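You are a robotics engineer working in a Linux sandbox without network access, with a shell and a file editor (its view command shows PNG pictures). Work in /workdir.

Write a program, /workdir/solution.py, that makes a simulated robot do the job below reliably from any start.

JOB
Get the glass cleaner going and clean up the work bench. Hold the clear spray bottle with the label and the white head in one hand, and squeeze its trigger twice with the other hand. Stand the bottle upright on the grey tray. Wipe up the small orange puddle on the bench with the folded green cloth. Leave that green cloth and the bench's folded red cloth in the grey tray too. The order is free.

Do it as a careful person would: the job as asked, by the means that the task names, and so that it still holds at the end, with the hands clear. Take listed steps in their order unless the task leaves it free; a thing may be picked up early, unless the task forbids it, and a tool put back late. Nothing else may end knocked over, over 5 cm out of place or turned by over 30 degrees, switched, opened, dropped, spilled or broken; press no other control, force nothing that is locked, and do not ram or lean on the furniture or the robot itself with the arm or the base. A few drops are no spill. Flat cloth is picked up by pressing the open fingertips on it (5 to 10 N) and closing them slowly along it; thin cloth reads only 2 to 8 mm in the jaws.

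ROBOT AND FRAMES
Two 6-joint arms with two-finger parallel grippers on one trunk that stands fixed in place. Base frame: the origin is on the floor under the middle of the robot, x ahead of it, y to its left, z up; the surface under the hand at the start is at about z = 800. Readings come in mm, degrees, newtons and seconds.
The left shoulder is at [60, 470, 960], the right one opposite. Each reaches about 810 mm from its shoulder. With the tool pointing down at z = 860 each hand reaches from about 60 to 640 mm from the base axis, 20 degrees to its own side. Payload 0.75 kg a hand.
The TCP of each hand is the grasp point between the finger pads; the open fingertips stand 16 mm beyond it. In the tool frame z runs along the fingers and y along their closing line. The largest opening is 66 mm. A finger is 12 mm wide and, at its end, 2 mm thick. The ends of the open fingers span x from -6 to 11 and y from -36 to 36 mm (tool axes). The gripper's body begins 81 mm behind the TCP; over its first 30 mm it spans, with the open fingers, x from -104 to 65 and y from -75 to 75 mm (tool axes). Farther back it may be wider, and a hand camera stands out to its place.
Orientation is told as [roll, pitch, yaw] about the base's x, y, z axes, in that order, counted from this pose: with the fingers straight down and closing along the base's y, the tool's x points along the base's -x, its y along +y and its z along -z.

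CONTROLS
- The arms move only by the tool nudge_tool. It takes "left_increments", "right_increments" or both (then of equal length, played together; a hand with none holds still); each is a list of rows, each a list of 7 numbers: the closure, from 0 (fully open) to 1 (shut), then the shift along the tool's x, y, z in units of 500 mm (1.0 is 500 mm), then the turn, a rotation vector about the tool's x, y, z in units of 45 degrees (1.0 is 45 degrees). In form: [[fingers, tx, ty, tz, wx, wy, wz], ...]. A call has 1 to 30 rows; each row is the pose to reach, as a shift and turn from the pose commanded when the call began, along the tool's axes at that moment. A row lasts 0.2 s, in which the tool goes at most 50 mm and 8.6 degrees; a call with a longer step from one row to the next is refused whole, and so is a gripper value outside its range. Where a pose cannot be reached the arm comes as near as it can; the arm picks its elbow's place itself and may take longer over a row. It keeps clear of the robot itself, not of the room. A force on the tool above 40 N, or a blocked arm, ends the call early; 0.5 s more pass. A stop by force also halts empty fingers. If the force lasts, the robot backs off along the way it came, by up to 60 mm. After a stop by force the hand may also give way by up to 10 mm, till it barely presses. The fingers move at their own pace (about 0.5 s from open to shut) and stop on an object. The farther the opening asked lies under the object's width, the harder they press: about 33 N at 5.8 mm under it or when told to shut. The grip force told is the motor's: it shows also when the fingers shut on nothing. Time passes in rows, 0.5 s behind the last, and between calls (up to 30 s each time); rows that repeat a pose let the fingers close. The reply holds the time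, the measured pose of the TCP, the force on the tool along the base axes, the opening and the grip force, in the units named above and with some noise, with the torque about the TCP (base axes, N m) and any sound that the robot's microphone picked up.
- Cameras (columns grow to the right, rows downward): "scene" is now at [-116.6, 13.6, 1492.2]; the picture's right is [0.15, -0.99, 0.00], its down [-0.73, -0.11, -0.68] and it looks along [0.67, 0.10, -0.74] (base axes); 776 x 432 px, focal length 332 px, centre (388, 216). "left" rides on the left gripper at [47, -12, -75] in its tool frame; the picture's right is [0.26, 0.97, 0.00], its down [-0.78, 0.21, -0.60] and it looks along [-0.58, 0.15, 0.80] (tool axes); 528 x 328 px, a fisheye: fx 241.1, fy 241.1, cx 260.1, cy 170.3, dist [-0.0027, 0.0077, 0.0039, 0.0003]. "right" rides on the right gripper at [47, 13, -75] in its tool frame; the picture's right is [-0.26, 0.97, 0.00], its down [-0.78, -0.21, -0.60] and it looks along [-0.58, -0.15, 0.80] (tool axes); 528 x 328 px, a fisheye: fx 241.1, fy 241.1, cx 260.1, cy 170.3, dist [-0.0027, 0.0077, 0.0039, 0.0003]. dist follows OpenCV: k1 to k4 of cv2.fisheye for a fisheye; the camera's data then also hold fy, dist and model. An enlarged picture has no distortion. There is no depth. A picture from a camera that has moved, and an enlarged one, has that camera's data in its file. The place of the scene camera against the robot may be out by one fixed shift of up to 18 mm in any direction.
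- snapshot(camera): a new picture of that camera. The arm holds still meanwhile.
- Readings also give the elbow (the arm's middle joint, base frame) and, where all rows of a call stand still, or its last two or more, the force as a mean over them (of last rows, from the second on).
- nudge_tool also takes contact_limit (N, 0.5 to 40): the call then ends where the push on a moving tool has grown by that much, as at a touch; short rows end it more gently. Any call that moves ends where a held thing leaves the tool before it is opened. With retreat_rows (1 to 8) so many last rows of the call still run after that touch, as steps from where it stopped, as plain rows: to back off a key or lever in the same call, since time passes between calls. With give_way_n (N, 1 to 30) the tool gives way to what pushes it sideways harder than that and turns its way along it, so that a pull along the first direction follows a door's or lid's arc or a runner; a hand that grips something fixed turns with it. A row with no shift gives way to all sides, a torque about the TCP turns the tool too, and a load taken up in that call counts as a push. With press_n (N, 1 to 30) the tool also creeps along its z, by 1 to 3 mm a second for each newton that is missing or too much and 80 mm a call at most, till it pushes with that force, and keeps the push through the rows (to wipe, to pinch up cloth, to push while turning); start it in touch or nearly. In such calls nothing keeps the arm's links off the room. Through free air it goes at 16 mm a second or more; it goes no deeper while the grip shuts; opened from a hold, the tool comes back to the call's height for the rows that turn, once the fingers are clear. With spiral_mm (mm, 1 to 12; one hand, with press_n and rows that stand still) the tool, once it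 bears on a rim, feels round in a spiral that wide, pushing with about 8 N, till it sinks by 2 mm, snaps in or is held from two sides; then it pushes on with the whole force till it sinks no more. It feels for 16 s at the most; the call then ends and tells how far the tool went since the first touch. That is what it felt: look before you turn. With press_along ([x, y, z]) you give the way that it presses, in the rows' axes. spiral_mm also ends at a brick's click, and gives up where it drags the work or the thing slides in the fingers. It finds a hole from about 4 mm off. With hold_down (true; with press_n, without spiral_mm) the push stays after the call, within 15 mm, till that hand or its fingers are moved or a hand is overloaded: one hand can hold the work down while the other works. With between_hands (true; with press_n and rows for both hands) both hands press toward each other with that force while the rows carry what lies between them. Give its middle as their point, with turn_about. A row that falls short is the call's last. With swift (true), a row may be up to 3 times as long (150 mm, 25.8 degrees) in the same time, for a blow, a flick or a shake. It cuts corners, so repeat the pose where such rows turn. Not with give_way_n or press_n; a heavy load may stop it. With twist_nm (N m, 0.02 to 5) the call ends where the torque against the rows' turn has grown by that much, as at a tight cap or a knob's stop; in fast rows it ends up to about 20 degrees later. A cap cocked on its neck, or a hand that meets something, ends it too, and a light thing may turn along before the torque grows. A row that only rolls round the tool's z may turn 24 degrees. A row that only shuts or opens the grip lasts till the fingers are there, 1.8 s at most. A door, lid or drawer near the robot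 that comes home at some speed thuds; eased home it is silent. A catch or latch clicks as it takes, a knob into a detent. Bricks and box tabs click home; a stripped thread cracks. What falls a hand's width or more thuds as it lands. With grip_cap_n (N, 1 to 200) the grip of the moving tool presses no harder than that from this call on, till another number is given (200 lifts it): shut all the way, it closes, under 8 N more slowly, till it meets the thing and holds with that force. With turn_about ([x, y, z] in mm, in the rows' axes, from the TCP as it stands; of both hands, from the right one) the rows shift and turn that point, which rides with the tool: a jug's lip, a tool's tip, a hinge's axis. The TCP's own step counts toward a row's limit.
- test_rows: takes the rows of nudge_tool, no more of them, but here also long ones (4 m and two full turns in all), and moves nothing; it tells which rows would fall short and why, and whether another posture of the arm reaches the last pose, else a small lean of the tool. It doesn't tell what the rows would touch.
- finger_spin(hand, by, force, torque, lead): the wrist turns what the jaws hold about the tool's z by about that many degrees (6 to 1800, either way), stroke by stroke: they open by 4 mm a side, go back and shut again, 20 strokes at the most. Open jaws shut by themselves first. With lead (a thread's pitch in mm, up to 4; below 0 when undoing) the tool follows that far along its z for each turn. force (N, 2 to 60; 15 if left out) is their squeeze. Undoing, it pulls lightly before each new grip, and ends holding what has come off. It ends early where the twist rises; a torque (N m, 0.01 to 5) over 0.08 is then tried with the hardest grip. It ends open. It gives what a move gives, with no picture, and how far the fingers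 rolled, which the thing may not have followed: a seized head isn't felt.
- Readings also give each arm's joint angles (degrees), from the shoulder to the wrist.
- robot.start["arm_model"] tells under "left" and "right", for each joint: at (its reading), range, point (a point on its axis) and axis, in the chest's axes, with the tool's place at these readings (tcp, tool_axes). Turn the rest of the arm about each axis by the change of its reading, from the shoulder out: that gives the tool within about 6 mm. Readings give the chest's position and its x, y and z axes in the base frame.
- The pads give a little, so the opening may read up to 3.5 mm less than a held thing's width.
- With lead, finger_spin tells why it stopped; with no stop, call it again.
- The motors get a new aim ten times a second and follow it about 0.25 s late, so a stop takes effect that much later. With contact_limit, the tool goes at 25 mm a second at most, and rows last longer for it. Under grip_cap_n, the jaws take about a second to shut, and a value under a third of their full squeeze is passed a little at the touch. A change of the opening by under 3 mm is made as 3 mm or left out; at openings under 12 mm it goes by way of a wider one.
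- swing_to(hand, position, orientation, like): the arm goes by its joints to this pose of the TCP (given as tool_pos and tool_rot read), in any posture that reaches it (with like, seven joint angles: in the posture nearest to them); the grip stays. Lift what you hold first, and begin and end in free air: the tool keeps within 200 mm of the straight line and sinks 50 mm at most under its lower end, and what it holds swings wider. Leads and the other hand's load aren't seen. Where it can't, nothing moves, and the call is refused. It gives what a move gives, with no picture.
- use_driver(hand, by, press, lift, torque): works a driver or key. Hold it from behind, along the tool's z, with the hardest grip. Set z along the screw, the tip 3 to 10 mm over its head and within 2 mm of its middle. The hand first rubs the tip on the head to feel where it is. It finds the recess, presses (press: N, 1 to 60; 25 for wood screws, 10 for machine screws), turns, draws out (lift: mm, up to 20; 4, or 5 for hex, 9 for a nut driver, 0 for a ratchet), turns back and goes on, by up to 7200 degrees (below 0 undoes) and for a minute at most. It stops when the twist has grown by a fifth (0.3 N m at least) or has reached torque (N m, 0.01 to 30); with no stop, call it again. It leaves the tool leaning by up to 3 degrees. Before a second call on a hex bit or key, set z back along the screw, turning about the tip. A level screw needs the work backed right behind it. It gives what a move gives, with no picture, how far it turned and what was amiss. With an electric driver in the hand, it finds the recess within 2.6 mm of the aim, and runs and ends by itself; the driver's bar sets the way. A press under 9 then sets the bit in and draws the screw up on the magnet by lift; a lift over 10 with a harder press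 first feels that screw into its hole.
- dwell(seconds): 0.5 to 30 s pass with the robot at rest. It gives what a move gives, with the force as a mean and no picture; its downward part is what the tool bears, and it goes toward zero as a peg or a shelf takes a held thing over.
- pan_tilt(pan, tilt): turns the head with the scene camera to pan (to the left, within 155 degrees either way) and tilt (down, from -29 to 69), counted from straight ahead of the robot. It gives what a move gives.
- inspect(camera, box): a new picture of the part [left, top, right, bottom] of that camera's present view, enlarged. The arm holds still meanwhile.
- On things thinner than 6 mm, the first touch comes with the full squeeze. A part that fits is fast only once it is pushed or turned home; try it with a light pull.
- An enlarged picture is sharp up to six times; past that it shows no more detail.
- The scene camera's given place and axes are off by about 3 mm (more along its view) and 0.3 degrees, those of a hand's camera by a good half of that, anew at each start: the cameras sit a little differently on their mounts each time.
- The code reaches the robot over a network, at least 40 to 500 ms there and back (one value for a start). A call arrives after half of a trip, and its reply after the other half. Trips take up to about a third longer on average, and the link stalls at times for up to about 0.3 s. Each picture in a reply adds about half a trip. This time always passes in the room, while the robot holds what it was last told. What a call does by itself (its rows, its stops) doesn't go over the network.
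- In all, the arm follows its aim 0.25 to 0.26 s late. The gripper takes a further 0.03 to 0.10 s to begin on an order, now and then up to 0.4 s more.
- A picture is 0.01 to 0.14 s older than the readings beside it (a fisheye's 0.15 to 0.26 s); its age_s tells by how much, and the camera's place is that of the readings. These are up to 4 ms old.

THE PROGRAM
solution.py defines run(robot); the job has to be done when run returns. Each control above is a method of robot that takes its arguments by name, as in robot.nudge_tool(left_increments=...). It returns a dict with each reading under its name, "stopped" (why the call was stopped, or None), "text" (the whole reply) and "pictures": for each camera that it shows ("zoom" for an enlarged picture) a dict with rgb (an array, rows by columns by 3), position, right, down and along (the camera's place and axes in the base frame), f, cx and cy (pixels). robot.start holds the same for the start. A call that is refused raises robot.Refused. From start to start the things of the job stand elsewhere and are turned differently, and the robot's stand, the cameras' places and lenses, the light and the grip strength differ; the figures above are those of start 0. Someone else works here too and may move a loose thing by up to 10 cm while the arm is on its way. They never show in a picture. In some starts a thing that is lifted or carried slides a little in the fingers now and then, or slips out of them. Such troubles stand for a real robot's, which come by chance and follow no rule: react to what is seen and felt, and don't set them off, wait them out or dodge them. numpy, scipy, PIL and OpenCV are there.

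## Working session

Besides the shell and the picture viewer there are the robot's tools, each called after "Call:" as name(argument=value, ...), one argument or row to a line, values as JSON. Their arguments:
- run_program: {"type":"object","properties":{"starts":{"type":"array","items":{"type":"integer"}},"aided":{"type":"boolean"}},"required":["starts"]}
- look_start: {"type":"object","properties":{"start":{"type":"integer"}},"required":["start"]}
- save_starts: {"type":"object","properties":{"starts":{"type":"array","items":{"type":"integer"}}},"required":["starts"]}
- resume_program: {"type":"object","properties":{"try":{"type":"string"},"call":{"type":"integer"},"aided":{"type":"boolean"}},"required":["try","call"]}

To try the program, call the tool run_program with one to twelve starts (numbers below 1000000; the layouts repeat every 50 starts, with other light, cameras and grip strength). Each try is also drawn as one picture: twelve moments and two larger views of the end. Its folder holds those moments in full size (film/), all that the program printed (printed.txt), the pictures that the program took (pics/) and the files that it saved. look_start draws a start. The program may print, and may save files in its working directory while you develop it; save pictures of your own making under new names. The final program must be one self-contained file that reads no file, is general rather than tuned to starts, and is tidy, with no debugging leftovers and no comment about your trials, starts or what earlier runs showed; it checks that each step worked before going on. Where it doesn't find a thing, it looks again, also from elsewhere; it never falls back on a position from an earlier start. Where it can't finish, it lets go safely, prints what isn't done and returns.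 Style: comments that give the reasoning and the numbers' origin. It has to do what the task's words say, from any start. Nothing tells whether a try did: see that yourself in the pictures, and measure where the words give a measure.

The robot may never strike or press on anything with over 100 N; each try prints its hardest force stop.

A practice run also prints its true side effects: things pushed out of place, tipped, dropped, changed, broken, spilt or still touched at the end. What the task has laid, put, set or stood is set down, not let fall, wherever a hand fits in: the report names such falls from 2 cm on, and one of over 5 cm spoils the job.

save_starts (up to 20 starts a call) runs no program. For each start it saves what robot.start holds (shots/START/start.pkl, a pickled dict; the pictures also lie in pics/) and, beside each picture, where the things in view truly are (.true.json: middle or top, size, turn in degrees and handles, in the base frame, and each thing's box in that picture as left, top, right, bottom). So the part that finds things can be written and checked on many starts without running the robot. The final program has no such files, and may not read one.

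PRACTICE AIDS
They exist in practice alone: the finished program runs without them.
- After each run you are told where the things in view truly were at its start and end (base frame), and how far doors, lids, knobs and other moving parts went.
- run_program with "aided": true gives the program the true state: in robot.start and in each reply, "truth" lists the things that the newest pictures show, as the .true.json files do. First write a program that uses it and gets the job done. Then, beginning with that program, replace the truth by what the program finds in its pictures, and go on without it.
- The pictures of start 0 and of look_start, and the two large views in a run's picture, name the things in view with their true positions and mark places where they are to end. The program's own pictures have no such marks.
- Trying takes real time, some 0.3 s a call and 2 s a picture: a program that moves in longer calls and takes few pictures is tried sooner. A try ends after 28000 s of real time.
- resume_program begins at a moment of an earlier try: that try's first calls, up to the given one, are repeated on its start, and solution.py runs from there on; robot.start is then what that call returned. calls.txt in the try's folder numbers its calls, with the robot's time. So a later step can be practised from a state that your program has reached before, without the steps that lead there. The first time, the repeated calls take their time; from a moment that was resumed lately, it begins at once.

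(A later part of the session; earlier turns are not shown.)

```bash
cd /workdir && ls && wc -l src/*.py dev/*.py
```

```text
dev
pics
runs
shots
solution.py
src
start0
tmp
   19 src/p0_head.py
  119 src/p1_geom.py
  199 src/p2_motion.py
   43 src/p3_camera.py
  220 src/p4_bottle.py
  177 src/p5_bench.py
   16 dev/camerr.py
  777 dev/cur.py
   11 dev/e1.py
   29 dev/e2.py
   44 dev/e3.py
   52 dev/e4.py
   30 dev/harness.py
   31 dev/lag.py
   70 dev/lib0.py
   15 dev/mont.py
   16 dev/t1.py
   16 dev/tab.py
   14 dev/u.py
 1898 total
```

```bash
cd /workdir && cat src/p0_head.py src/p1_geom.py src/p2_motion.py
```

```text
"""Prime the glass cleaner, wipe up the puddle and put bottle and cloths in the tray.

Units are mm, degrees, newtons and seconds; places are in the base frame.
"""
import itertools
from dataclasses import dataclass

import cv2
import numpy as np
from scipy import ndimage
from scipy.spatial.transform import Rotation

BENCH = 800.0
UP = np.array([0.0, 0.0, 1.0])


class Failed(Exception):
    """A step did not work."""


# ------------------------------------------------------------------ geometry

def turn(axes, degrees):
    return Rotation.from_euler(axes, degrees, degrees=True).as_matrix()


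def turn_by(vector):
    return Rotation.from_rotvec(vector, degrees=True).as_matrix()


def turn_vector(matrix):
    return Rotation.from_matrix(matrix).as_rotvec(degrees=True)


def wrap(degrees, period=360.0):
    return (degrees + period / 2) % period - period / 2


def bearing(vector):
    return float(np.degrees(np.arctan2(vector[1], vector[0])))


def heading(degrees):
    return np.array([np.cos(np.radians(degrees)), np.sin(np.radians(degrees)), 0.0])


def unit(vector):
    return vector / np.maximum(np.linalg.norm(vector, axis=-1, keepdims=True), 1e-9)


def at_height(point, z):
    return np.array([point[0], point[1], z], float)


def apart(a, b):
    """Distance of two places as seen from above."""
    return float(np.hypot(a[0] - b[0], a[1] - b[1]))


TOOL_DOWN = np.diag([-1.0, 1.0, -1.0])


def pointing(azimuth, dip):
    """Tool axes for fingers that point toward azimuth, dip below level, and close level."""
    return turn("z", azimuth) @ turn("y", dip - 90) @ TOOL_DOWN


# Link lengths and joint ranges as robot.start["arm_model"] gives them. The upper arm is
# an L of 300 by 60 mm. Joints here: waist, shoulder, elbow, forearm, wrist, roll.
SHOULDERS = {"left": np.array([60.0, 470.0, 960.0]), "right": np.array([60.0, -470.0, 960.0])}
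UPPER_ARM = np.array([60.0, 0.0, 300.0])
FOREARM, HAND = 300.0, 200.0
JOINT_LOW = np.array([-175.0, -104.0, 2.0, -175.0, -105.0, -175.0])
JOINT_HIGH = np.array([175.0, 70.0, 178.0, 175.0, 126.0, 175.0])


def arm_points(side, q):
    """Elbow, wrist, TCP and tool axes at the joint angles q."""
    elbow = SHOULDERS[side] + turn("ZY", q[:2]) @ UPPER_ARM
    forearm = turn("ZY", [q[0], q[1] + q[2] - 90])
    wrist = elbow + FOREARM * forearm[:, 0]
    tool = forearm @ turn("XYX", q[3:]) @ turn("y", 90)
    return elbow, wrist, wrist + HAND * tool[:, 2], tool


def joint_angles(side, position, axes, bend):
    """Joint angles for a tool pose with the wrist bent down (bend 1) or up (-1), or None."""
    reach = position - HAND * axes[:, 2] - SHOULDERS[side]
    span, upper = np.linalg.norm(reach), np.linalg.norm(UPPER_ARM)
    if not 60 < span < upper + FOREARM - 0.5:
        return None

    def corner(near, far):
        return np.degrees(np.arccos((near**2 + span**2 - far**2) / (2 * near * span)))

    rise = np.degrees(np.arcsin(reach[2] / span))
    shoulder = bearing(UPPER_ARM[::2]) - rise - corner(upper, FOREARM)
    slope = corner(FOREARM, upper) - rise
    hand = turn("ZY", [bearing(reach), slope]).T @ axes
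    wrist = bend * np.degrees(np.arccos(np.clip(hand[0, 2], -1, 1)))
    twist = bearing([-bend * hand[2, 2], bend * hand[1, 2]])
    rest = turn("XY", [twist, wrist]).T @ hand
    return np.array([bearing(reach), shoulder, 90 + slope - shoulder,
                     twist, wrist, bearing(rest[1:, 1])])


def reaches(side, position, axes, bend):
    """Whether the pose is within the arm's range, with room left for corrections."""
    q = joint_angles(side, position, axes, bend)
    # The arm is straight at an elbow angle of 11; 34 leaves 12 mm of stretch.
    return q is not None and q[2] > 34 and bool(np.all((q > JOINT_LOW + 2) & (q < JOINT_HIGH - 2)))


# The open gripper as balls (x, y, z, radius) in the tool frame, after its given outline.
HAND_BALLS = np.array(
    [(0, s * y, z, r) for s in (-1, 1) for y, z, r in ((35, 8, 8), (44, -28, 16), (52, -62, 24))]
    + [(0, y, -93, 30) for y in (-54, -27, 0, 27, 54)]                  # the fingers' rail
    + [(47, 0, -78, 24), (-45, 0, -105, 28), (-80, 0, -106, 33)]        # camera and bracket
    + [(0, 0, z, 35) for z in (-135, -170, -200)], float)               # wrist motors


def arm_balls(side, position, axes):
    """Gripper and forearm at a tool pose, as balls (x, y, z, radius) in the base frame."""
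    balls = np.c_[position + HAND_BALLS[:, :3] @ axes.T, HAND_BALLS[:, 3]]
    q = joint_angles(side, position, axes, 1)
    if q is None:
        return balls
    elbow, wrist = arm_points(side, q)[:2]
    return np.r_[balls, np.c_[np.linspace(wrist, elbow, 8), np.full(8, 38.0)]]


def gap(balls, others):
    """The least distance between two sets of balls."""
    if not len(balls) or not len(others):
        return np.inf
    between = np.linalg.norm(balls[:, None, :3] - others[None, :, :3], axis=2)
    return float((between - balls[:, None, 3] - others[None, :, 3]).min())


# -------------------------------------------------------------------- motion

ROW_TIME, ROW_SHIFT, ROW_TURN, MAX_ROWS = 0.2, 48.0, 8.2, 30  # just within nudge_tool's limits
OPEN, SHUT = 0.0, 1.0


class Arm:
    """One arm, moved along straight lines with its joints' friction taken into account.

    A joint rests behind its command by an angle that depends on the way it last turned. At
    the shoulder, which bears the arm, this grows with the reach, to 30 mm at the tool. The
    rows lead each joint by that angle, and every free move refines the estimate.
    """

    def __init__(self, rig, side):
        self.rig, self.side = rig, side
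        self.grip = OPEN if self.width > 60 else SHUT
        # Command minus reading after a joint has turned down (row 0) or up (row 1) its
        # scale, as measured on the free arm. The shoulder's is per metre of reach.
        self.leads = np.array([[-0.2, -4.8, -0.55, -0.5, -0.4, -0.35],
                               [0.2, -0.5, 0.45, 0.5, 0.0, 0.35]])
        self.command = (self.position, self.axes)
        self.command_known = False

    @property
    def position(self):
        return np.array(self.rig.readings[self.side + "_tool_pos"], float)

    @property
    def axes(self):
        return turn("xyz", self.rig.readings[self.side + "_tool_rot"]) @ TOOL_DOWN

    @property
    def width(self):
        return self.rig.readings[self.side + "_width"]

    @property
    def bend(self):
        return 1 if self.rig.readings[self.side + "_joint angles"][5] >= 0 else -1

    def _joints(self, position, axes, near=None):
        """Joint angles in the present posture, or in the one nearest to the angles near."""
        options = [joint_angles(self.side, position, axes, b) for b in (self.bend, -self.bend)]
        if near is None or options[0] is None:
            return options[0]
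        return min((near + wrap(q - near) for q in options), key=lambda q: np.abs(q - near).sum())

    def _lead_scale(self, position):
        return np.array([1, apart(position, SHOULDERS[self.side]) / 1000, 1, 1, 1, 1])

    @staticmethod
    def _between(start, end, shift, angle, least=1):
        """Evenly spaced poses after start up to end, at most shift and angle apart."""
        way, spin = end[0] - start[0], turn_vector(start[1].T @ end[1])
        count = int(np.ceil(max(np.linalg.norm(way) / shift, np.linalg.norm(spin) / angle, least)))
        return [(start[0] + way * k / count, start[1] @ turn_by(spin * k / count))
                for k in range(1, count + 1)]

    def _lead(self, poses):
        """The commands that take the tool through poses, and the way each joint last turns."""
        q = self._joints(self.position, self.axes)
        told = self._joints(*self.command, near=q)
        lead = np.zeros(6) if q is None or told is None else told - q
        mark, ways, commands = q, np.zeros(6), []
        for position, axes in poses:
            angles = self._joints(position, axes, near=q)
            if angles is None or mark is None:
                commands.append((position, axes))
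                continue
            q = angles
            turning = np.abs(q - mark) > 0.12  # about 1 mm at the tool
            ways = np.where(turning, np.sign(q - mark), ways)
            mark = np.where(turning, q, mark)
            usual = np.where(ways > 0, self.leads[1], self.leads[0]) * self._lead_scale(position)
            lead = np.where(ways != 0, usual, lead)
            commands.append(arm_points(self.side, q + lead)[2:])
        return commands, ways

    def _learn(self, ways, before):
        """After a free move: refine the leads, or find the command again if it was lost."""
        q = self._joints(self.position, self.axes, near=before)
        told = self._joints(*self.command, near=q)
        if before is None or q is None or told is None:
            return
        scale, rows = self._lead_scale(self.position), (ways > 0).astype(int)
        usual = self.leads[rows, range(6)]
        moved = (q - before) * ways > 0.6
        if not self.command_known:
            self.command = arm_points(self.side, np.where(ways != 0, q + usual * scale, told))[2:]
            self.command_known = bool(moved[1])
        elif moved[1]:
            # Only the shoulder's lead differs enough between arms and loads to matter.
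            seen = np.clip((told - q)[1] / scale[1], -8.0, 1.5)
            self.leads[rows[1], 1] += 0.6 * (seen - usual[1])

    def _play(self, commands, grip=None, **options):
        """Send commanded poses as rows. Returns why the robot stopped them, or None."""
        poses = []
        for pose in commands:
            poses += self._between(poses[-1] if poses else self.command, pose, ROW_SHIFT, ROW_TURN)
        grips = np.linspace(self.grip, self.grip if grip is None else grip, len(poses) + 1)[1:]
        for first in range(0, len(poses), MAX_ROWS):
            origin, axes = self.command
            part = list(zip(grips, poses))[first:first + MAX_ROWS]
            rows = [np.r_[g, axes.T @ (p - origin) / 500, turn_vector(axes.T @ a) / 45].tolist()
                    for g, (p, a) in part]
            reply = self.rig.call("nudge_tool", **{self.side + "_increments": rows}, **options)
            self.grip, self.command = part[-1]
            stopped = reply["stopped"] or next((k for k in reply if "out of reach" in k), None)
            if stopped:
                self.command, self.command_known = (self.position, self.axes), False
                return stopped
        return None

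    def follow(self, waypoints, speed=200.0, grip=None):
        """Go through (position, axes) waypoints. Returns why the robot stopped, or None."""
        poses = [(self.position, self.axes)]
        for waypoint in waypoints:
            poses += self._between(poses[-1], waypoint, speed * ROW_TIME, min(7.0, speed / 16))
        before = self._joints(*poses[0])
        commands, ways = self._lead(poses[1:])
        # The repeated row lets the arm settle: a hand camera's picture is 0.26 s old.
        stopped = self._play(commands + commands[-1:], grip)
        if not stopped:
            self._learn(ways, before)
        return stopped

    def move(self, position, axes=None, speed=200.0, within=None, grip=None):
        """Go straight to a pose; with within, correct until the tool is that near to it."""
        goal = (np.array(position, float), self.axes if axes is None else axes)
        for _ in range(3):
            stopped = self.follow([goal], speed, grip)
            if stopped or within is None or np.linalg.norm(self.position - goal[0]) <= within:
                break
        return stopped

    def swing(self, position, axes, bend):
        """Go to a pose by the joints, which also changes the way the wrist is bent."""
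        q = joint_angles(self.side, position, axes, bend)
        if q is None:
            raise Failed(f"the {self.side} arm cannot reach {np.round(position)}")
        # The robot counts a fixed third joint, and the left arm's rolls the other way round.
        mirror = 1 if self.side == "right" else -1
        like = np.insert(q * [mirror, 1, 1, mirror, 1, mirror], 2, 0.0)
        angles = Rotation.from_matrix(axes @ TOOL_DOWN).as_euler("xyz", degrees=True)
        reply = self.rig.call("swing_to", hand=self.side, position=position.tolist(),
                              orientation=angles.tolist(), like=like.tolist())
        self.command_known = not reply["stopped"]
        self.command = (position, axes) if self.command_known else (self.position, self.axes)
        if reply["stopped"]:
            raise Failed(reply["stopped"])

    def set_grip(self, grip, rows=1):
        return self._play([self.command] * rows, grip)

    def press(self, force, shifts=(), rows=1, speed=100.0, grip=None):
        """Bear down with force, for so many rows or while sliding through level shifts."""
        origin, axes = self.command
        poses = [self.command] * rows
        for shift in shifts:
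            poses += self._between(poses[-1], (origin + shift, axes), speed * ROW_TIME, ROW_TURN)
        stopped = self._play(poses, grip, press_n=force, press_along=(-axes.T @ UP).tolist())
        # The command has crept by an untold amount; the arm gives about 1 mm to a newton.
        self.command, self.command_known = (self.position - force * UP, axes), False
        return stopped


class Rig:
    """The robot with its latest readings."""

    def __init__(self, robot):
        self.robot = robot
        self.readings = dict(robot.start)
        self.sounds = []
        self.left, self.right = Arm(self, "left"), Arm(self, "right")

    def call(self, control, **arguments):
        try:
            reply = getattr(self.robot, control)(**arguments)
        except self.robot.Refused as refusal:
            raise Failed(f"{control} was refused: {refusal}") from None
        self.readings.update(reply)
        if reply.get("heard"):
            self.sounds.append(reply["heard"])
        return reply

    def picture(self, camera):
        return Camera(self.call("snapshot", camera=camera)["pictures"][camera])

    def close_up(self, overview, points):
        """An enlarged scene picture that takes in the given points."""
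        pixels = overview.project(np.array(points))
        size = np.array(overview.rgb.shape[1::-1])
        low = np.clip(pixels.min(0), 0, size - 20)
        high = np.clip(pixels.max(0), low + 20, size)
        box = [int(v) for v in (*low, *high)]
        return Camera(self.call("inspect", camera="scene", box=box)["pictures"]["zoom"])
```

```bash
cd /workdir && cat src/p3_camera.py src/p4_bottle.py
```

```text
# ------------------------------------------------------------------- cameras

class Camera:
    """A picture with the geometry of the camera that took it."""

    def __init__(self, data):
        self.rgb = np.ascontiguousarray(data["rgb"], np.uint8)
        self.position = np.array(data["position"], float)
        self.axes = np.array([data["right"], data["down"], data["along"]], float).T
        self.focal = float(data["f"])
        self.centre = np.array([data["cx"], data["cy"]], float)
        self.fisheye = data.get("dist") if data.get("model") == "fisheye" else None

    def project(self, points):
        local = (points - self.position) @ self.axes
        if self.fisheye is None:
            return self.centre + self.focal * local[..., :2] / np.maximum(local[..., 2:], 1.0)
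        angle = np.arctan2(np.linalg.norm(local[..., :2], axis=-1), local[..., 2])
        radius = angle * np.polyval([*self.fisheye[::-1], 1.0], angle**2)
        return self.centre + self.focal * radius[..., None] * unit(local[..., :2])

    def on_level(self, pixels, z):
        """Where the sight lines through pixels (of a picture without distortion) meet level z."""
        slope = (np.asarray(pixels, float) - self.centre) / self.focal
        rays = slope @ self.axes[:, :2].T + self.axes[:, 2]
        return self.position + rays * (z - self.position[2]) / np.minimum(rays[..., 2:], -1e-6)

    def colours(self, points):
        """The picture's colour at a grid of points; black outside the picture."""
        return cv2.remap(self.rgb, self.project(points).astype(np.float32), None, cv2.INTER_LINEAR)

    def facing(self, point, scale, size):
        """The picture redrawn upright and undistorted about point, scale pixels to the mm there."""
        along = unit(point - self.position)
        right = unit(np.cross(along, UP))
        down = np.cross(along, right)
        x, y = np.meshgrid(*(np.arange(n) - n // 2 for n in size))
        grid = point + (x[..., None] * right + y[..., None] * down) / scale
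        return Camera({"rgb": self.colours(grid), "position": self.position, "right": right,
                       "down": down, "along": along, "cx": size[0] // 2, "cy": size[1] // 2,
                       "f": scale * np.linalg.norm(point - self.position)})


# --------------------------------------------------------- finding the bottle
#
# The bottle is clear and its head nearly the bench's colour, so it is found by its outline.
# Its frame: origin in the middle of the foot, x toward the nozzle, z up. The sizes below are
# measured from enlarged side views.

BOTTLE_RADIUS, BOTTLE_HEIGHT = 23.6, 205.0
COLLAR = np.array([0.0, 0.0, 159.0])


def rings(*levels):
    """Points of a round upright part from (radius, z) pairs."""
    return np.array([r * heading(a) + z * UP for r, z in levels for a in range(0, 360, 15)])


def slab(half_width, *corners):
    """Points of a flat part from its (x, z) corners; its edges are rounded by about 2 mm."""
    outer = np.array(corners, float)
    inner = outer - 1.8 * unit(outer - outer.mean(0))
    return np.array([(x, side * y, z) for side in (-1, 1)
                     for y, shape in ((half_width - 1.8, outer), (half_width, inner))
                     for x, z in shape])


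WHITE_PARTS = [
    rings((14.1, 151.5), (14.1, 167)),                                            # collar
    rings((8.2, 167), (8.2, 186)),                                                # stem
    slab(8.7, (-26, 188), (-24, 183), (-20, 180), (-4, 180.5), (6, 187.5),        # head, rear
         (6, 205), (-10, 205), (-15, 203.3), (-19.5, 199.5)),
    slab(8.7, (-4, 187), (24, 190), (26.3, 193), (26.3, 203), (24, 205), (-4, 205)),  # front
    rings((6.4, 25), (6.0, 37.8))[:, ::-1] + 197.2 * UP,                          # nozzle
    slab(5.0, (17, 190), (25, 190), (26, 176), (19, 173)),                        # trigger, root
    slab(5.0, (24, 179), (35.8, 158), (34.5, 155.5), (31.5, 156), (19, 173)),     # and blade
]
GLASS_PARTS = [rings((21, 0), (BOTTLE_RADIUS, 4), (BOTTLE_RADIUS, 122), (20.5, 132), (11.2, 149))]
# The label goes round the back of the bottle; its upper and lower edges.
LABEL_EDGES = [np.array([BOTTLE_RADIUS * heading(a) + z * UP for a in range(105, 256, 15)])
               for z in (52.5, 85.5)]


@dataclass
class Bottle:
    foot: np.ndarray
    axes: np.ndarray
    match: float = 0.0  # the share of its outline that the picture showed

    @classmethod
    def standing(cls, foot, nozzle):
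        return cls(np.array(foot, float), turn("z", nozzle))

    def point(self, local):
        return self.foot + np.asarray(local, float) @ self.axes.T

    def moved(self, shift=0.0, spin=(0.0, 0.0, 0.0)):
        """The bottle turned about its collar by a rotation vector, and shifted."""
        axes = turn_by(spin) @ self.axes
        return Bottle(self.point(COLLAR) + shift - axes @ COLLAR, axes)

    @property
    def nozzle(self):
        return bearing(self.axes[:, 0])

    @property
    def tilt(self):
        return float(np.degrees(np.arccos(np.clip(self.axes[2, 2], -1, 1))))

    def balls(self):
        body = [(*self.point((0, 0, z)), 25) for z in range(20, 150, 20)]
        return np.array(body + [(*self.point((6, 0, z)), 33) for z in (165, 185)])


def edge_samples(camera, starts, ends, step):
    """Points along edges, step pixels apart, with the edges' normals in the picture."""
    way = camera.project(ends) - camera.project(starts)
    length = np.linalg.norm(way, axis=1)
    total = np.cumsum(length)
    run = np.arange(step / 2, total[-1], step)
    edge = np.searchsorted(total, run)
    share = 1 - (total[edge] - run) / length[edge]
    points = starts[edge] + share[:, None] * (ends - starts)[edge]
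    return points, unit(way[edge, ::-1] * [1, -1])


def outline(camera, bottle, step):
    """The bottle's outline as points in its own frame, their normals and which are white."""
    hulls = []
    for part in WHITE_PARTS + GLASS_PARTS:
        points = bottle.point(part)
        order = cv2.convexHull(camera.project(points).astype(np.float32), returnPoints=False)
        hulls.append(points[order[:, 0]])
    corners = [camera.project(hull) for hull in hulls]
    sides = [unit((np.roll(c, -1, 0) - c)[:, ::-1] * [1, -1]) for c in corners]
    found = []
    for index, hull in enumerate(hulls):
        # The white parts show best and tell the turn, so they are sampled more densely.
        white = index < len(WHITE_PARTS)
        points, normals = edge_samples(camera, hull, np.roll(hull, -1, 0),
                                       step if white else 2 * step)
        pixels, free = camera.project(points), np.ones(len(points), bool)
        for other in range(len(WHITE_PARTS) if white else len(hulls)):
            if other != index:
                beyond = pixels @ sides[other].T - (corners[other] * sides[other]).sum(1)
                free &= beyond.max(1) > -0.1
        found.append((points[free], normals[free], np.full(free.sum(), white)))
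    for edge in map(bottle.point, LABEL_EDGES):
        points, normals = edge_samples(camera, edge[:-1], edge[1:], 2 * step)
        outward = ((points - bottle.foot) @ bottle.axes)[:, :2] @ bottle.axes[:, :2].T
        free = (unit(outward) * unit(camera.position - points)).sum(1) > 0.2
        found.append((points[free], normals[free], np.zeros(free.sum(), bool)))
    points, normals, white = (np.concatenate(column) for column in zip(*found))
    return (points - bottle.foot) @ bottle.axes, normals, white


class Edges:
    """The edges of an upright view, for matching outlines to it."""

    def __init__(self, view):
        self.view = view
        # In the logarithm an edge is as strong in shadow as in full light.
        light = np.log(cv2.cvtColor(view.rgb, cv2.COLOR_RGB2GRAY).astype(np.float32) + 20)
        light = cv2.GaussianBlur(light, (0, 0), 0.9)
        self.seen = seen = cv2.erode(view.rgb.any(2).astype(np.uint8), np.ones((9, 9), np.uint8))
        slope = np.dstack(np.gradient(light)[::-1]) * seen[..., None]
        # Beyond 2 % a pixel, twice the bench's grain, all edges count nearly the same.
        self.slope = (slope / np.sqrt((slope**2).sum(2, keepdims=True) + 0.02**2)).astype(np.float32)
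        self.raw = slope.astype(np.float32)
        self.field = cv2.GaussianBlur(self._doubled(self.slope), (0, 0), 1.0)

    @staticmethod
    def _doubled(vectors):
        """Directions at twice their angle, so that dark-to-light equals light-to-dark."""
        x, y = vectors[..., 0], vectors[..., 1]
        return np.stack([x * x - y * y, 2 * x * y], -1).astype(np.float32)

    def slide(self, bottle, reach):
        """The bottle shifted across the view, by up to reach mm, to where it matches best."""
        view = self.view
        local, normals, _ = outline(view, bottle, 2.0)
        mm = (bottle.point(COLLAR) - view.position) @ view.axes[:, 2] / view.focal
        margin = int(reach / mm)
        pixels = np.round(view.project(bottle.point(local))).astype(int)
        low, size = pixels.min(0), np.ptp(pixels, axis=0) + 1
        template = np.zeros((size[1], size[0], 2), np.float32)
        template[tuple((pixels - low).T[::-1])] = self._doubled(normals)
        crop = np.float32([[1, 0, margin - low[0]], [0, 1, margin - low[1]]])
        window = cv2.warpAffine(self.field, crop, tuple(map(int, size + 2 * margin)))
        _, best, _, at = cv2.minMaxLoc(cv2.matchTemplate(window, template, cv2.TM_CCORR))
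        found = bottle.moved(view.axes[:, :2] @ (np.array(at) - margin) * mm)
        found.match = best / len(local)
        return found

    def _across(self, field, pixels, normals, offsets):
        places = pixels[:, None] + normals[:, None] * offsets[:, None]
        return cv2.remap(field, places.astype(np.float32), None, cv2.INTER_LINEAR)

    def fit(self, bottle, spread):
        """Pull the outline onto the nearest edges. spread: how far each of the three shifts
        and three turns is expected to change; it settles what the view leaves open."""
        view, change = self.view, np.zeros(6)
        for reach in (7, 6, 5, 4, 3, 3, 2.5, 2.5):
            now = bottle.moved(change[:3], change[3:])
            local, normals, _ = outline(view, now, 3.0)
            pixels = view.project(now.point(local))
            offsets = np.arange(-reach, reach + 0.1, 0.25)
            slope = self._across(self.raw, pixels, normals, offsets)
            along = np.abs((slope * normals[:, None]).sum(2))
            strength = along * (along / (np.linalg.norm(slope, axis=2) + 1e-6))**4
            best = (np.sqrt(strength) * np.exp(-0.5 * (offsets / reach)**2)).argmax(1)
            miss, strength = offsets[best], strength[np.arange(len(best)), best]
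            nudged = [bottle.moved(c[:3], c[3:]) for c in change + 0.1 * np.eye(6)]
            effect = np.array([((view.project(n.point(local)) - pixels) * normals).sum(1) / 0.1
                               for n in nudged]).T
            step, prior = np.zeros(6), 4 / np.square(spread)
            for _ in range(4):
                weight = strength / (strength + 0.015) / (1 + ((miss - effect @ step) / (reach / 3))**2)
                step = np.linalg.solve(effect.T * weight @ effect + np.diag(prior),
                                       effect.T * weight @ miss - prior * change)
            change += step
        found = bottle.moved(change[:3], change[3:])
        local, normals, white = outline(view, found, 3.0)
        pixels, offsets = view.project(found.point(local)), np.array([-1.0, 0.0, 1.0])
        slope = self._across(self.slope, pixels, normals, offsets)
        agreement = (self._doubled(slope) * self._doubled(normals)[:, None]).sum(2).max(1)
        weights = np.where(white, 1.0, 0.5)
        in_view = weights @ self._across(self.seen, pixels, normals, offsets).min(1)
        found.match = float(weights @ agreement / max(in_view, 0.5 * weights.sum()))
        return found


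def match_bottle(camera, guesses, reach, spread, settle=lambda bottle: bottle, keep=4):
    """The pose that fits the picture best, searched within reach mm of each guess."""
    middle = np.mean([guess.point((0, 0, 120)) for guess in guesses], axis=0)
    size = np.array([280, 300]) + 2 * int(reach)
    coarse = Edges(camera.facing(middle, 1.0, size))
    rough = sorted((coarse.slide(guess, reach) for guess in guesses), key=lambda b: -b.match)
    fine = Edges(camera.facing(middle, 2.0, 2 * size))
    return max((fine.fit(settle(bottle), spread) for bottle in rough[:keep]), key=lambda b: b.match)


def bottle_from_hand(camera, guess, rough=True):
    """The bottle as a hand's camera places it, so with the same error as that hand's readings.

    A rough guess may be off by the errors of two arms together: 30 mm and 12 degrees.
    """
    sight = unit(guess.point(COLLAR) - camera.position)
    tries = itertools.product(range(-36, 37, 12), range(-15, 16, 3)) if rough else \
        itertools.product((-6, 0, 6), (-2, 0, 2))
    guesses = [guess.moved(depth * sight, lean * sight) for depth, lean in tries]
    return match_bottle(camera, guesses, 80 if rough else 20, np.array([10, 10, 10, 4, 4, 8.0]))


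def bottle_on_level(camera, guesses, reach, spread=(10, 10, 0.1, 1.5, 1.5, 15), keep=4):
    """The bottle in a scene picture; the guesses' height tells its distance."""
    def settle(bottle):
        sight = bottle.point(COLLAR) - camera.position
        return bottle.moved(sight * (guesses[0].foot[2] - bottle.foot[2]) / sight[2])

    return match_bottle(camera, guesses, reach, np.array(spread, float), settle, keep)
```

```bash
cd /workdir && cat src/p5_bench.py dev/harness.py dev/e4.py
```

```text
# ------------------------------------------------------ the bench from above

# A map of all the bench that the hands can reach, x down its rows and y along its columns.
# The mirror and the shelf, which show other red and green cloths, lie outside it.
CELL = 2.0
GRID = np.stack(np.meshgrid(np.arange(130, 790, CELL), np.arange(-620, 620, CELL), [0.0],
                            indexing="ij"), -1)[:, :, 0]
CLOTH_TOP = BENCH + 13
TRAY_RIM, TRAY_FLOOR = BENCH + 16, BENCH + 3
TRAY_HALF, TRAY_CORNER = np.array([127.5, 102.5]), 26.0


def on_map(layer, points, outside=0.0):
    """A map layer's values at points."""
    cells = (np.asarray(points, float)[..., :2] - GRID[0, 0, :2]) / CELL
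    values = ndimage.map_coordinates(layer, cells.reshape(-1, 2).T, order=0, cval=outside)
    return values.reshape(cells.shape[:-1])


def distance_to(mask):
    """Each cell's distance from the mask, in mm."""
    return ndimage.distance_transform_edt(~mask) * CELL if mask.any() else np.full(mask.shape, 1e3)


def largest_patch(mask, least_area):
    labels, count = ndimage.label(ndimage.binary_opening(mask))
    sizes = np.bincount(labels.ravel())[1:] * CELL**2
    return labels == 1 + sizes.argmax() if count and sizes.max() >= least_area else None


def is_cloth(rgb, colour):
    """Both cloths are so saturated that no colour cast, nor the olive pad, comes near."""
    r, g, b = np.moveaxis(rgb.astype(np.float32), -1, 0)
    if colour == "green":
        return (g > 1.5 * r + 4) & (g > 1.35 * b + 4)
    return (r > 1.9 * g + 6) & (r > 1.9 * b + 6)


@dataclass
class Patch:
    """A flat thing on the map."""
    mask: np.ndarray

    @property
    def points(self):
        return GRID[self.mask]

    @property
    def middle(self):
        return self.points.mean(0)

    @property
    def area(self):
        return self.mask.sum() * CELL**2

    @property
    def long_side(self):
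        """The azimuth of the longer side of the rectangle round it."""
        _, size, angle = cv2.minAreaRect(self.points[:, :2].astype(np.float32))
        return angle if size[0] > size[1] else angle + 90


@dataclass
class Tray:
    middle: np.ndarray
    azimuth: float

    def inset(self, points):
        """How far inside the tray's outer edge points lie; negative outside it."""
        local = np.abs((points - self.middle) @ turn("z", self.azimuth))[..., :2]
        over = local - TRAY_HALF + TRAY_CORNER
        return TRAY_CORNER - np.linalg.norm(np.maximum(over, 0), axis=-1) - np.minimum(over.max(-1), 0)


class BenchView:
    """What a scene picture shows on the bench."""

    def __init__(self, camera):
        self.camera = camera
        self.raised = camera.colours(GRID + CLOTH_TOP * UP)
        level = cv2.GaussianBlur(camera.colours(GRID + BENCH * UP).astype(np.float32), (0, 0), 1)
        # The bare bench fills most of the view; colours are taken relative to it.
        light = level.sum(2)
        self.bench_colour = np.median(level[light >= np.median(light[light > 0])], axis=0)
        self.tone = (level + 1) / self.bench_colour
        self.grey = self.tone.max(2) < 1.3 * self.tone.min(2)

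    def cloth(self, colour):
        """All pieces of the cloth: the bottle or the other cloth may cut it in two."""
        mask = ndimage.binary_opening(is_cloth(self.raised, colour), iterations=2)
        whole = largest_patch(ndimage.binary_dilation(mask, iterations=15), 1)
        return Patch(mask & whole) if whole is not None and (mask & whole).sum() > 100 else None

    def orange(self, redness=1.17):
        """Orange cells. The puddle's red is 1.3 times its green, its green 1.5 times its blue."""
        r, g, b = np.moveaxis(self.tone, -1, 0)
        near_red = ndimage.binary_dilation(r > 1.9 * g, iterations=3)
        return (r > redness * g) & (g > redness * b) & (g > 0.2) & ~near_red & self.top()

    def puddle(self):
        mask = largest_patch(self.orange(), 150)
        return None if mask is None else Patch(mask)

    def top(self):
        """The bench's top, with what lies on it."""
        bright = largest_patch(self.grey & (self.tone.mean(2) > 0.7), 1)
        hull = cv2.convexHull(cv2.findNonZero(bright.astype(np.uint8)))
        return cv2.fillConvexPoly(np.zeros(bright.shape, np.uint8), hull, 1) > 0

    def bare(self):
        """Where the top is bare. An arm's shadow leaves it 0.4 of its light."""
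        return self.top() & ~ndimage.binary_opening(~self.grey | (self.tone.mean(2) < 0.3),
                                                    iterations=2)

    def tray(self):
        """The tray, as the outline of its size along which the picture darkens inward."""
        rgb = self.camera.colours(GRID + TRAY_RIM * UP)
        light = np.log(cv2.GaussianBlur(rgb.mean(2), (0, 0), 1.2) + 10)
        slope = np.dstack(np.gradient(light))
        slope = (slope / np.sqrt((slope**2).sum(2, keepdims=True) + 0.1**2)).astype(np.float32)
        cloth = is_cloth(rgb, "green") | is_cloth(rgb, "red")
        slope[ndimage.binary_dilation(cloth | ~rgb.any(2), iterations=3)] = 0
        half = int(170 / CELL)
        slope = np.pad(slope, ((half, half), (half, half), (0, 0)))
        square = GRID[:2 * half + 1, :2 * half + 1]

        def matched(azimuth):
            inset = Tray(square[half, half], azimuth).inset(square)
            template = np.dstack(np.gradient(-np.clip(inset, -CELL, CELL))).astype(np.float32)
            scores = cv2.matchTemplate(slope, template, cv2.TM_CCORR)
            _, best, _, (column, row) = cv2.minMaxLoc(scores)
            return best / np.linalg.norm(template, axis=2).sum(), azimuth, row, column

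        rough = max(map(matched, range(0, 180, 4)))[1]
        score, azimuth, row, column = max(map(matched, range(rough - 2, rough + 3)))
        tray = Tray(GRID[row, column], azimuth)
        dark = (rgb / self.bench_colour).mean(2) < 0.65
        return tray if score > 0.35 and (dark | cloth)[tray.inset(GRID) > 8].mean() > 0.75 else None

    def white_spots(self, z, count=6):
        """Places on level z where something of the head's size is paler than its surroundings."""
        pale = np.log(self.camera.colours(GRID + z * UP).min(2).astype(np.float32) + 10)
        pale = cv2.GaussianBlur(pale, (0, 0), 3 / CELL)
        shape = cv2.getStructuringElement(cv2.MORPH_ELLIPSE, (int(70 / CELL),) * 2)
        # Dark things count as bench, else the gaps between them would stand out.
        ground = np.log(0.7 * self.bench_colour.min() + 10)
        lift = cv2.morphologyEx(np.maximum(pale, ground), cv2.MORPH_TOPHAT, shape)
        lift = cv2.GaussianBlur(lift, (0, 0), 6 / CELL)
        peaks = (lift == ndimage.maximum_filter(lift, int(70 / CELL))) & (lift > 0.03)
        return (GRID[peaks] + z * UP)[np.argsort(-lift[peaks])[:count]]

    def standing_bottle(self):
        """The likeliest upright bottle, to be confirmed in a close-up, or None."""
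        found = [bottle_on_level(self.camera, [Bottle.standing(at_height(spot, BENCH), nozzle)
                                               for nozzle in range(0, 360, 15)], 30, keep=2)
                 for spot in self.white_spots(BENCH + 197)]
        return max(found, key=lambda bottle: bottle.match, default=None)


def cloth_offset(camera, cloth, colour):
    """How far from its place on the map a hand's camera sees the cloth, or None.

    The fingers hide part of it, so the visible cloth and bench are matched to its whole shape.
    """
    rgb = camera.colours(GRID + CLOTH_TOP * UP)
    near = np.linalg.norm(GRID - at_height(camera.position, 0), axis=2) < 220
    seen = is_cloth(rgb, colour) & near
    bench = (rgb.min(2) > 0.5 * np.percentile(camera.rgb.min(2), 95)) & near & ~seen
    evidence = seen.astype(np.float32) - bench
    reach = int(130 / CELL)
    scores = cv2.matchTemplate(np.pad(evidence, reach), cloth.mask.astype(np.float32), cv2.TM_CCORR)
    if scores.max() < 0.25 * cloth.mask.sum():
        return None
    # The middle of the best matches, as an error in height makes the shape too large or small.
    return np.r_[(np.argwhere(scores > 0.97 * scores.max()).mean(0) - reach) * CELL, 0.0]


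import time as _time, pickle as _pickle
np.set_printoptions(suppress=True,precision=1,linewidth=200)
class Logged:
    def __init__(s,robot):
        s._r=robot; s.start=robot.start; s.Refused=robot.Refused; s.log=[]; s.f=open('dev.txt','w'); s.t0=_time.time(); s.truth=robot.start.get('truth',[])
    def say(s,*a):
        print(*a,file=s.f,flush=True)
    def true(s,name,near=None):
        T=[t for t in s.truth if t['name']==name]
        if near is not None: T.sort(key=lambda t:apart(t['centre'],near))
        return T[0] if T else None
    def __getattr__(s,name):
        def f(**k):
            t=_time.time()
            try: r=getattr(s._r,name)(**k)
            except s.Refused as e:
                s.say('  REFUSED',name,e); s.log.append((len(s.log)+1,name,k,{})); raise
            d={a:b for a,b in r.items() if a not in('pictures','text')}; d['real']=_time.time()-t
            s.truth=r.get('truth',s.truth)
            s.log.append((len(s.log)+1,name,k,d)); _pickle.dump(s.log,open('log.pkl','wb'))
            extra={a:b for a,b in r.items() if a not in s.start and not any(w in a for w in ('allow','taken','times;','mean force','stopped in','stops so'))}
            if r.get('heard'): extra['heard']=r['heard']
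            o=f"  #{len(s.log)} {name[:7]} {k.get('camera','')} t{r.get('time_s','')} r{d['real']:.0f}"
            for h in ('left','right'):
                if h+'_increments' in k or k.get('hand')==h:
                    o+=f" {h[0].upper()}{len(k.get(h+'_increments',[]))}{'p' if 'press_n' in k else ''} {r[h+'_tool_pos']} {[round(v) for v in r[h+'_tool_rot']]} F{[round(v) for v in r[h+'_ft_force']]} w{r[h+'_width']}"
            s.say(o,r['stopped'] or '',extra or '')
            return r
        return f
PARK={'left':np.array([250,520,1080.]),'right':np.array([250,-470,1080.])}
def run(robot):
    L=Logged(robot);rig=Rig(L);l,r=rig.left,rig.right
    fits=[]
    def tb(t=''):
        x=L.true('labelled spray bottle');y=L.true('labelled spray trigger')
        L.say('   TRUE',t,x and (x['centre'],x['yaw'],x['tilt']),y and y['now'])
    def note(t,c,g,b):
        L.say('  fit',t,b.foot,round(b.nozzle),round(b.tilt,1),round(b.match,2))
        fits.append((t,c.__dict__,g.__dict__,b.__dict__));_pickle.dump(fits,open('fits.pkl','wb'))
    for a in (l,r): a.follow([(at_height(a.position,1080),a.axes),(PARK[a.side],pointing(0,90))],240)
    rig.call('pan_tilt',pan=0,tilt=50);ov=rig.picture('scene')
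    v=BenchView(rig.close_up(ov,[[200,450,800],[200,-450,800],[700,0,1010]]))
    b=v.standing_bottle();tray=v.tray();note('wide',v.camera,b,b);L.say(tray,L.true('tray'))
    c=rig.close_up(ov,[b.foot+[-60,70,0],b.foot+[60,-70,215]]);g=b
    b=bottle_on_level(c,[Bottle.standing(b.foot,a) for a in range(0,360,15)],20);note('close',c,g,b)
    def close_in(a,b,local,axes,dists,yaw):
        noz=b.nozzle
        for i,d in enumerate(dists):
            if i<3:
                A=b.axes if yaw else b.axes@turn('z',wrap(noz-b.nozzle));R=A@axes
            P=b.point(local)
            if i==0: a.swing(at_height(P-150*R[:,2],1070),R,-1)
            a.move(P-d*R[:,2],R,180 if i==0 else 60,within=None if i==0 else 3)
            c=rig.picture(a.side);g=b;b=bottle_from_hand(c,g,i==0);note(a.side+str(d),c,g,b)
            L.say('    off',a.axes.T@(b.point(local)-a.position))
            if b.match<.4:
                if d>0: raise Failed('lost')
                b=g
        return b
    b=close_in(r,b,(4,0,68),pointing(5,20),(110,65,38,0),False);tb()
    r.set_grip(SHUT,3);tb('grip')
    c=rig.picture('right');g=b;b2=bottle_from_hand(c,g,False);note('held',c,g,b2)
    inh=(r.axes.T@(b.foot-r.position),r.axes.T@b.axes)
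    r.move(r.position+25*UP,turn('z',-25)@r.axes,60,within=4);tb('lifted')
    b=Bottle(r.position+r.axes@inh[0],r.axes@inh[1])
    b=close_in(l,b,(10.8,-1,162.5),pointing(-90,15),(100,60,32,0),True);tb()
    p=l.position
    for i in range(2):
        l.move(p-6.5*b.axes[:,0],speed=10,grip=SHUT);l.set_grip(SHUT);rig.picture('left');tb('squeezed');L.say(r.position,r.width)
        l.move(p,speed=15,grip=OPEN);l.set_grip(OPEN);tb('open')
        c=rig.picture('left');g=b;b=bottle_from_hand(c,g,False);note('after',c,g,b);L.say('    off',l.axes.T@(b.point((10.8,-1,162.5))-l.position))
    back=l.position-110*l.axes[:,2]
    l.follow([(back,l.axes),(at_height(back,1080),l.axes)],150);l.swing(PARK['left'],pointing(0,90),1)
    ok=tray.inset(GRID)>56;pts=GRID[ok];spot=pts[np.linalg.norm(pts-at_height(SHOULDERS['right'],0),axis=1).argmin()]
    az=bearing(spot-SHOULDERS['right'])+15;R=turn('z',az-bearing(r.axes[:,2]))@r.axes;z=r.position[2]+17
    r.follow([(at_height(r.position,z),r.axes),(at_height(spot,z),R)],80);tb('over');L.say('spot',spot)
    g=Bottle(r.position+r.axes@inh[0],r.axes@inh[1]);c=rig.picture('right');note('held2',c,g,bottle_from_hand(c,g,False))
    g=Bottle.standing(at_height(spot,842),g.nozzle);c=rig.close_up(ov,[g.foot+[-60,70,0],g.foot+[60,-70,215]])
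    note('overtray',c,g,bottle_on_level(c,[g.moved(0,(0,0,a)) for a in (-12,0,12)],45,(10,10,.1,5,5,10)))
    r.move(r.position-55*UP,speed=40);tb('down');r.set_grip(OPEN,4);tb('open')
    back=r.position-90*r.axes[:,2];r.move(back,speed=50);rig.picture('scene');tb('end')
```

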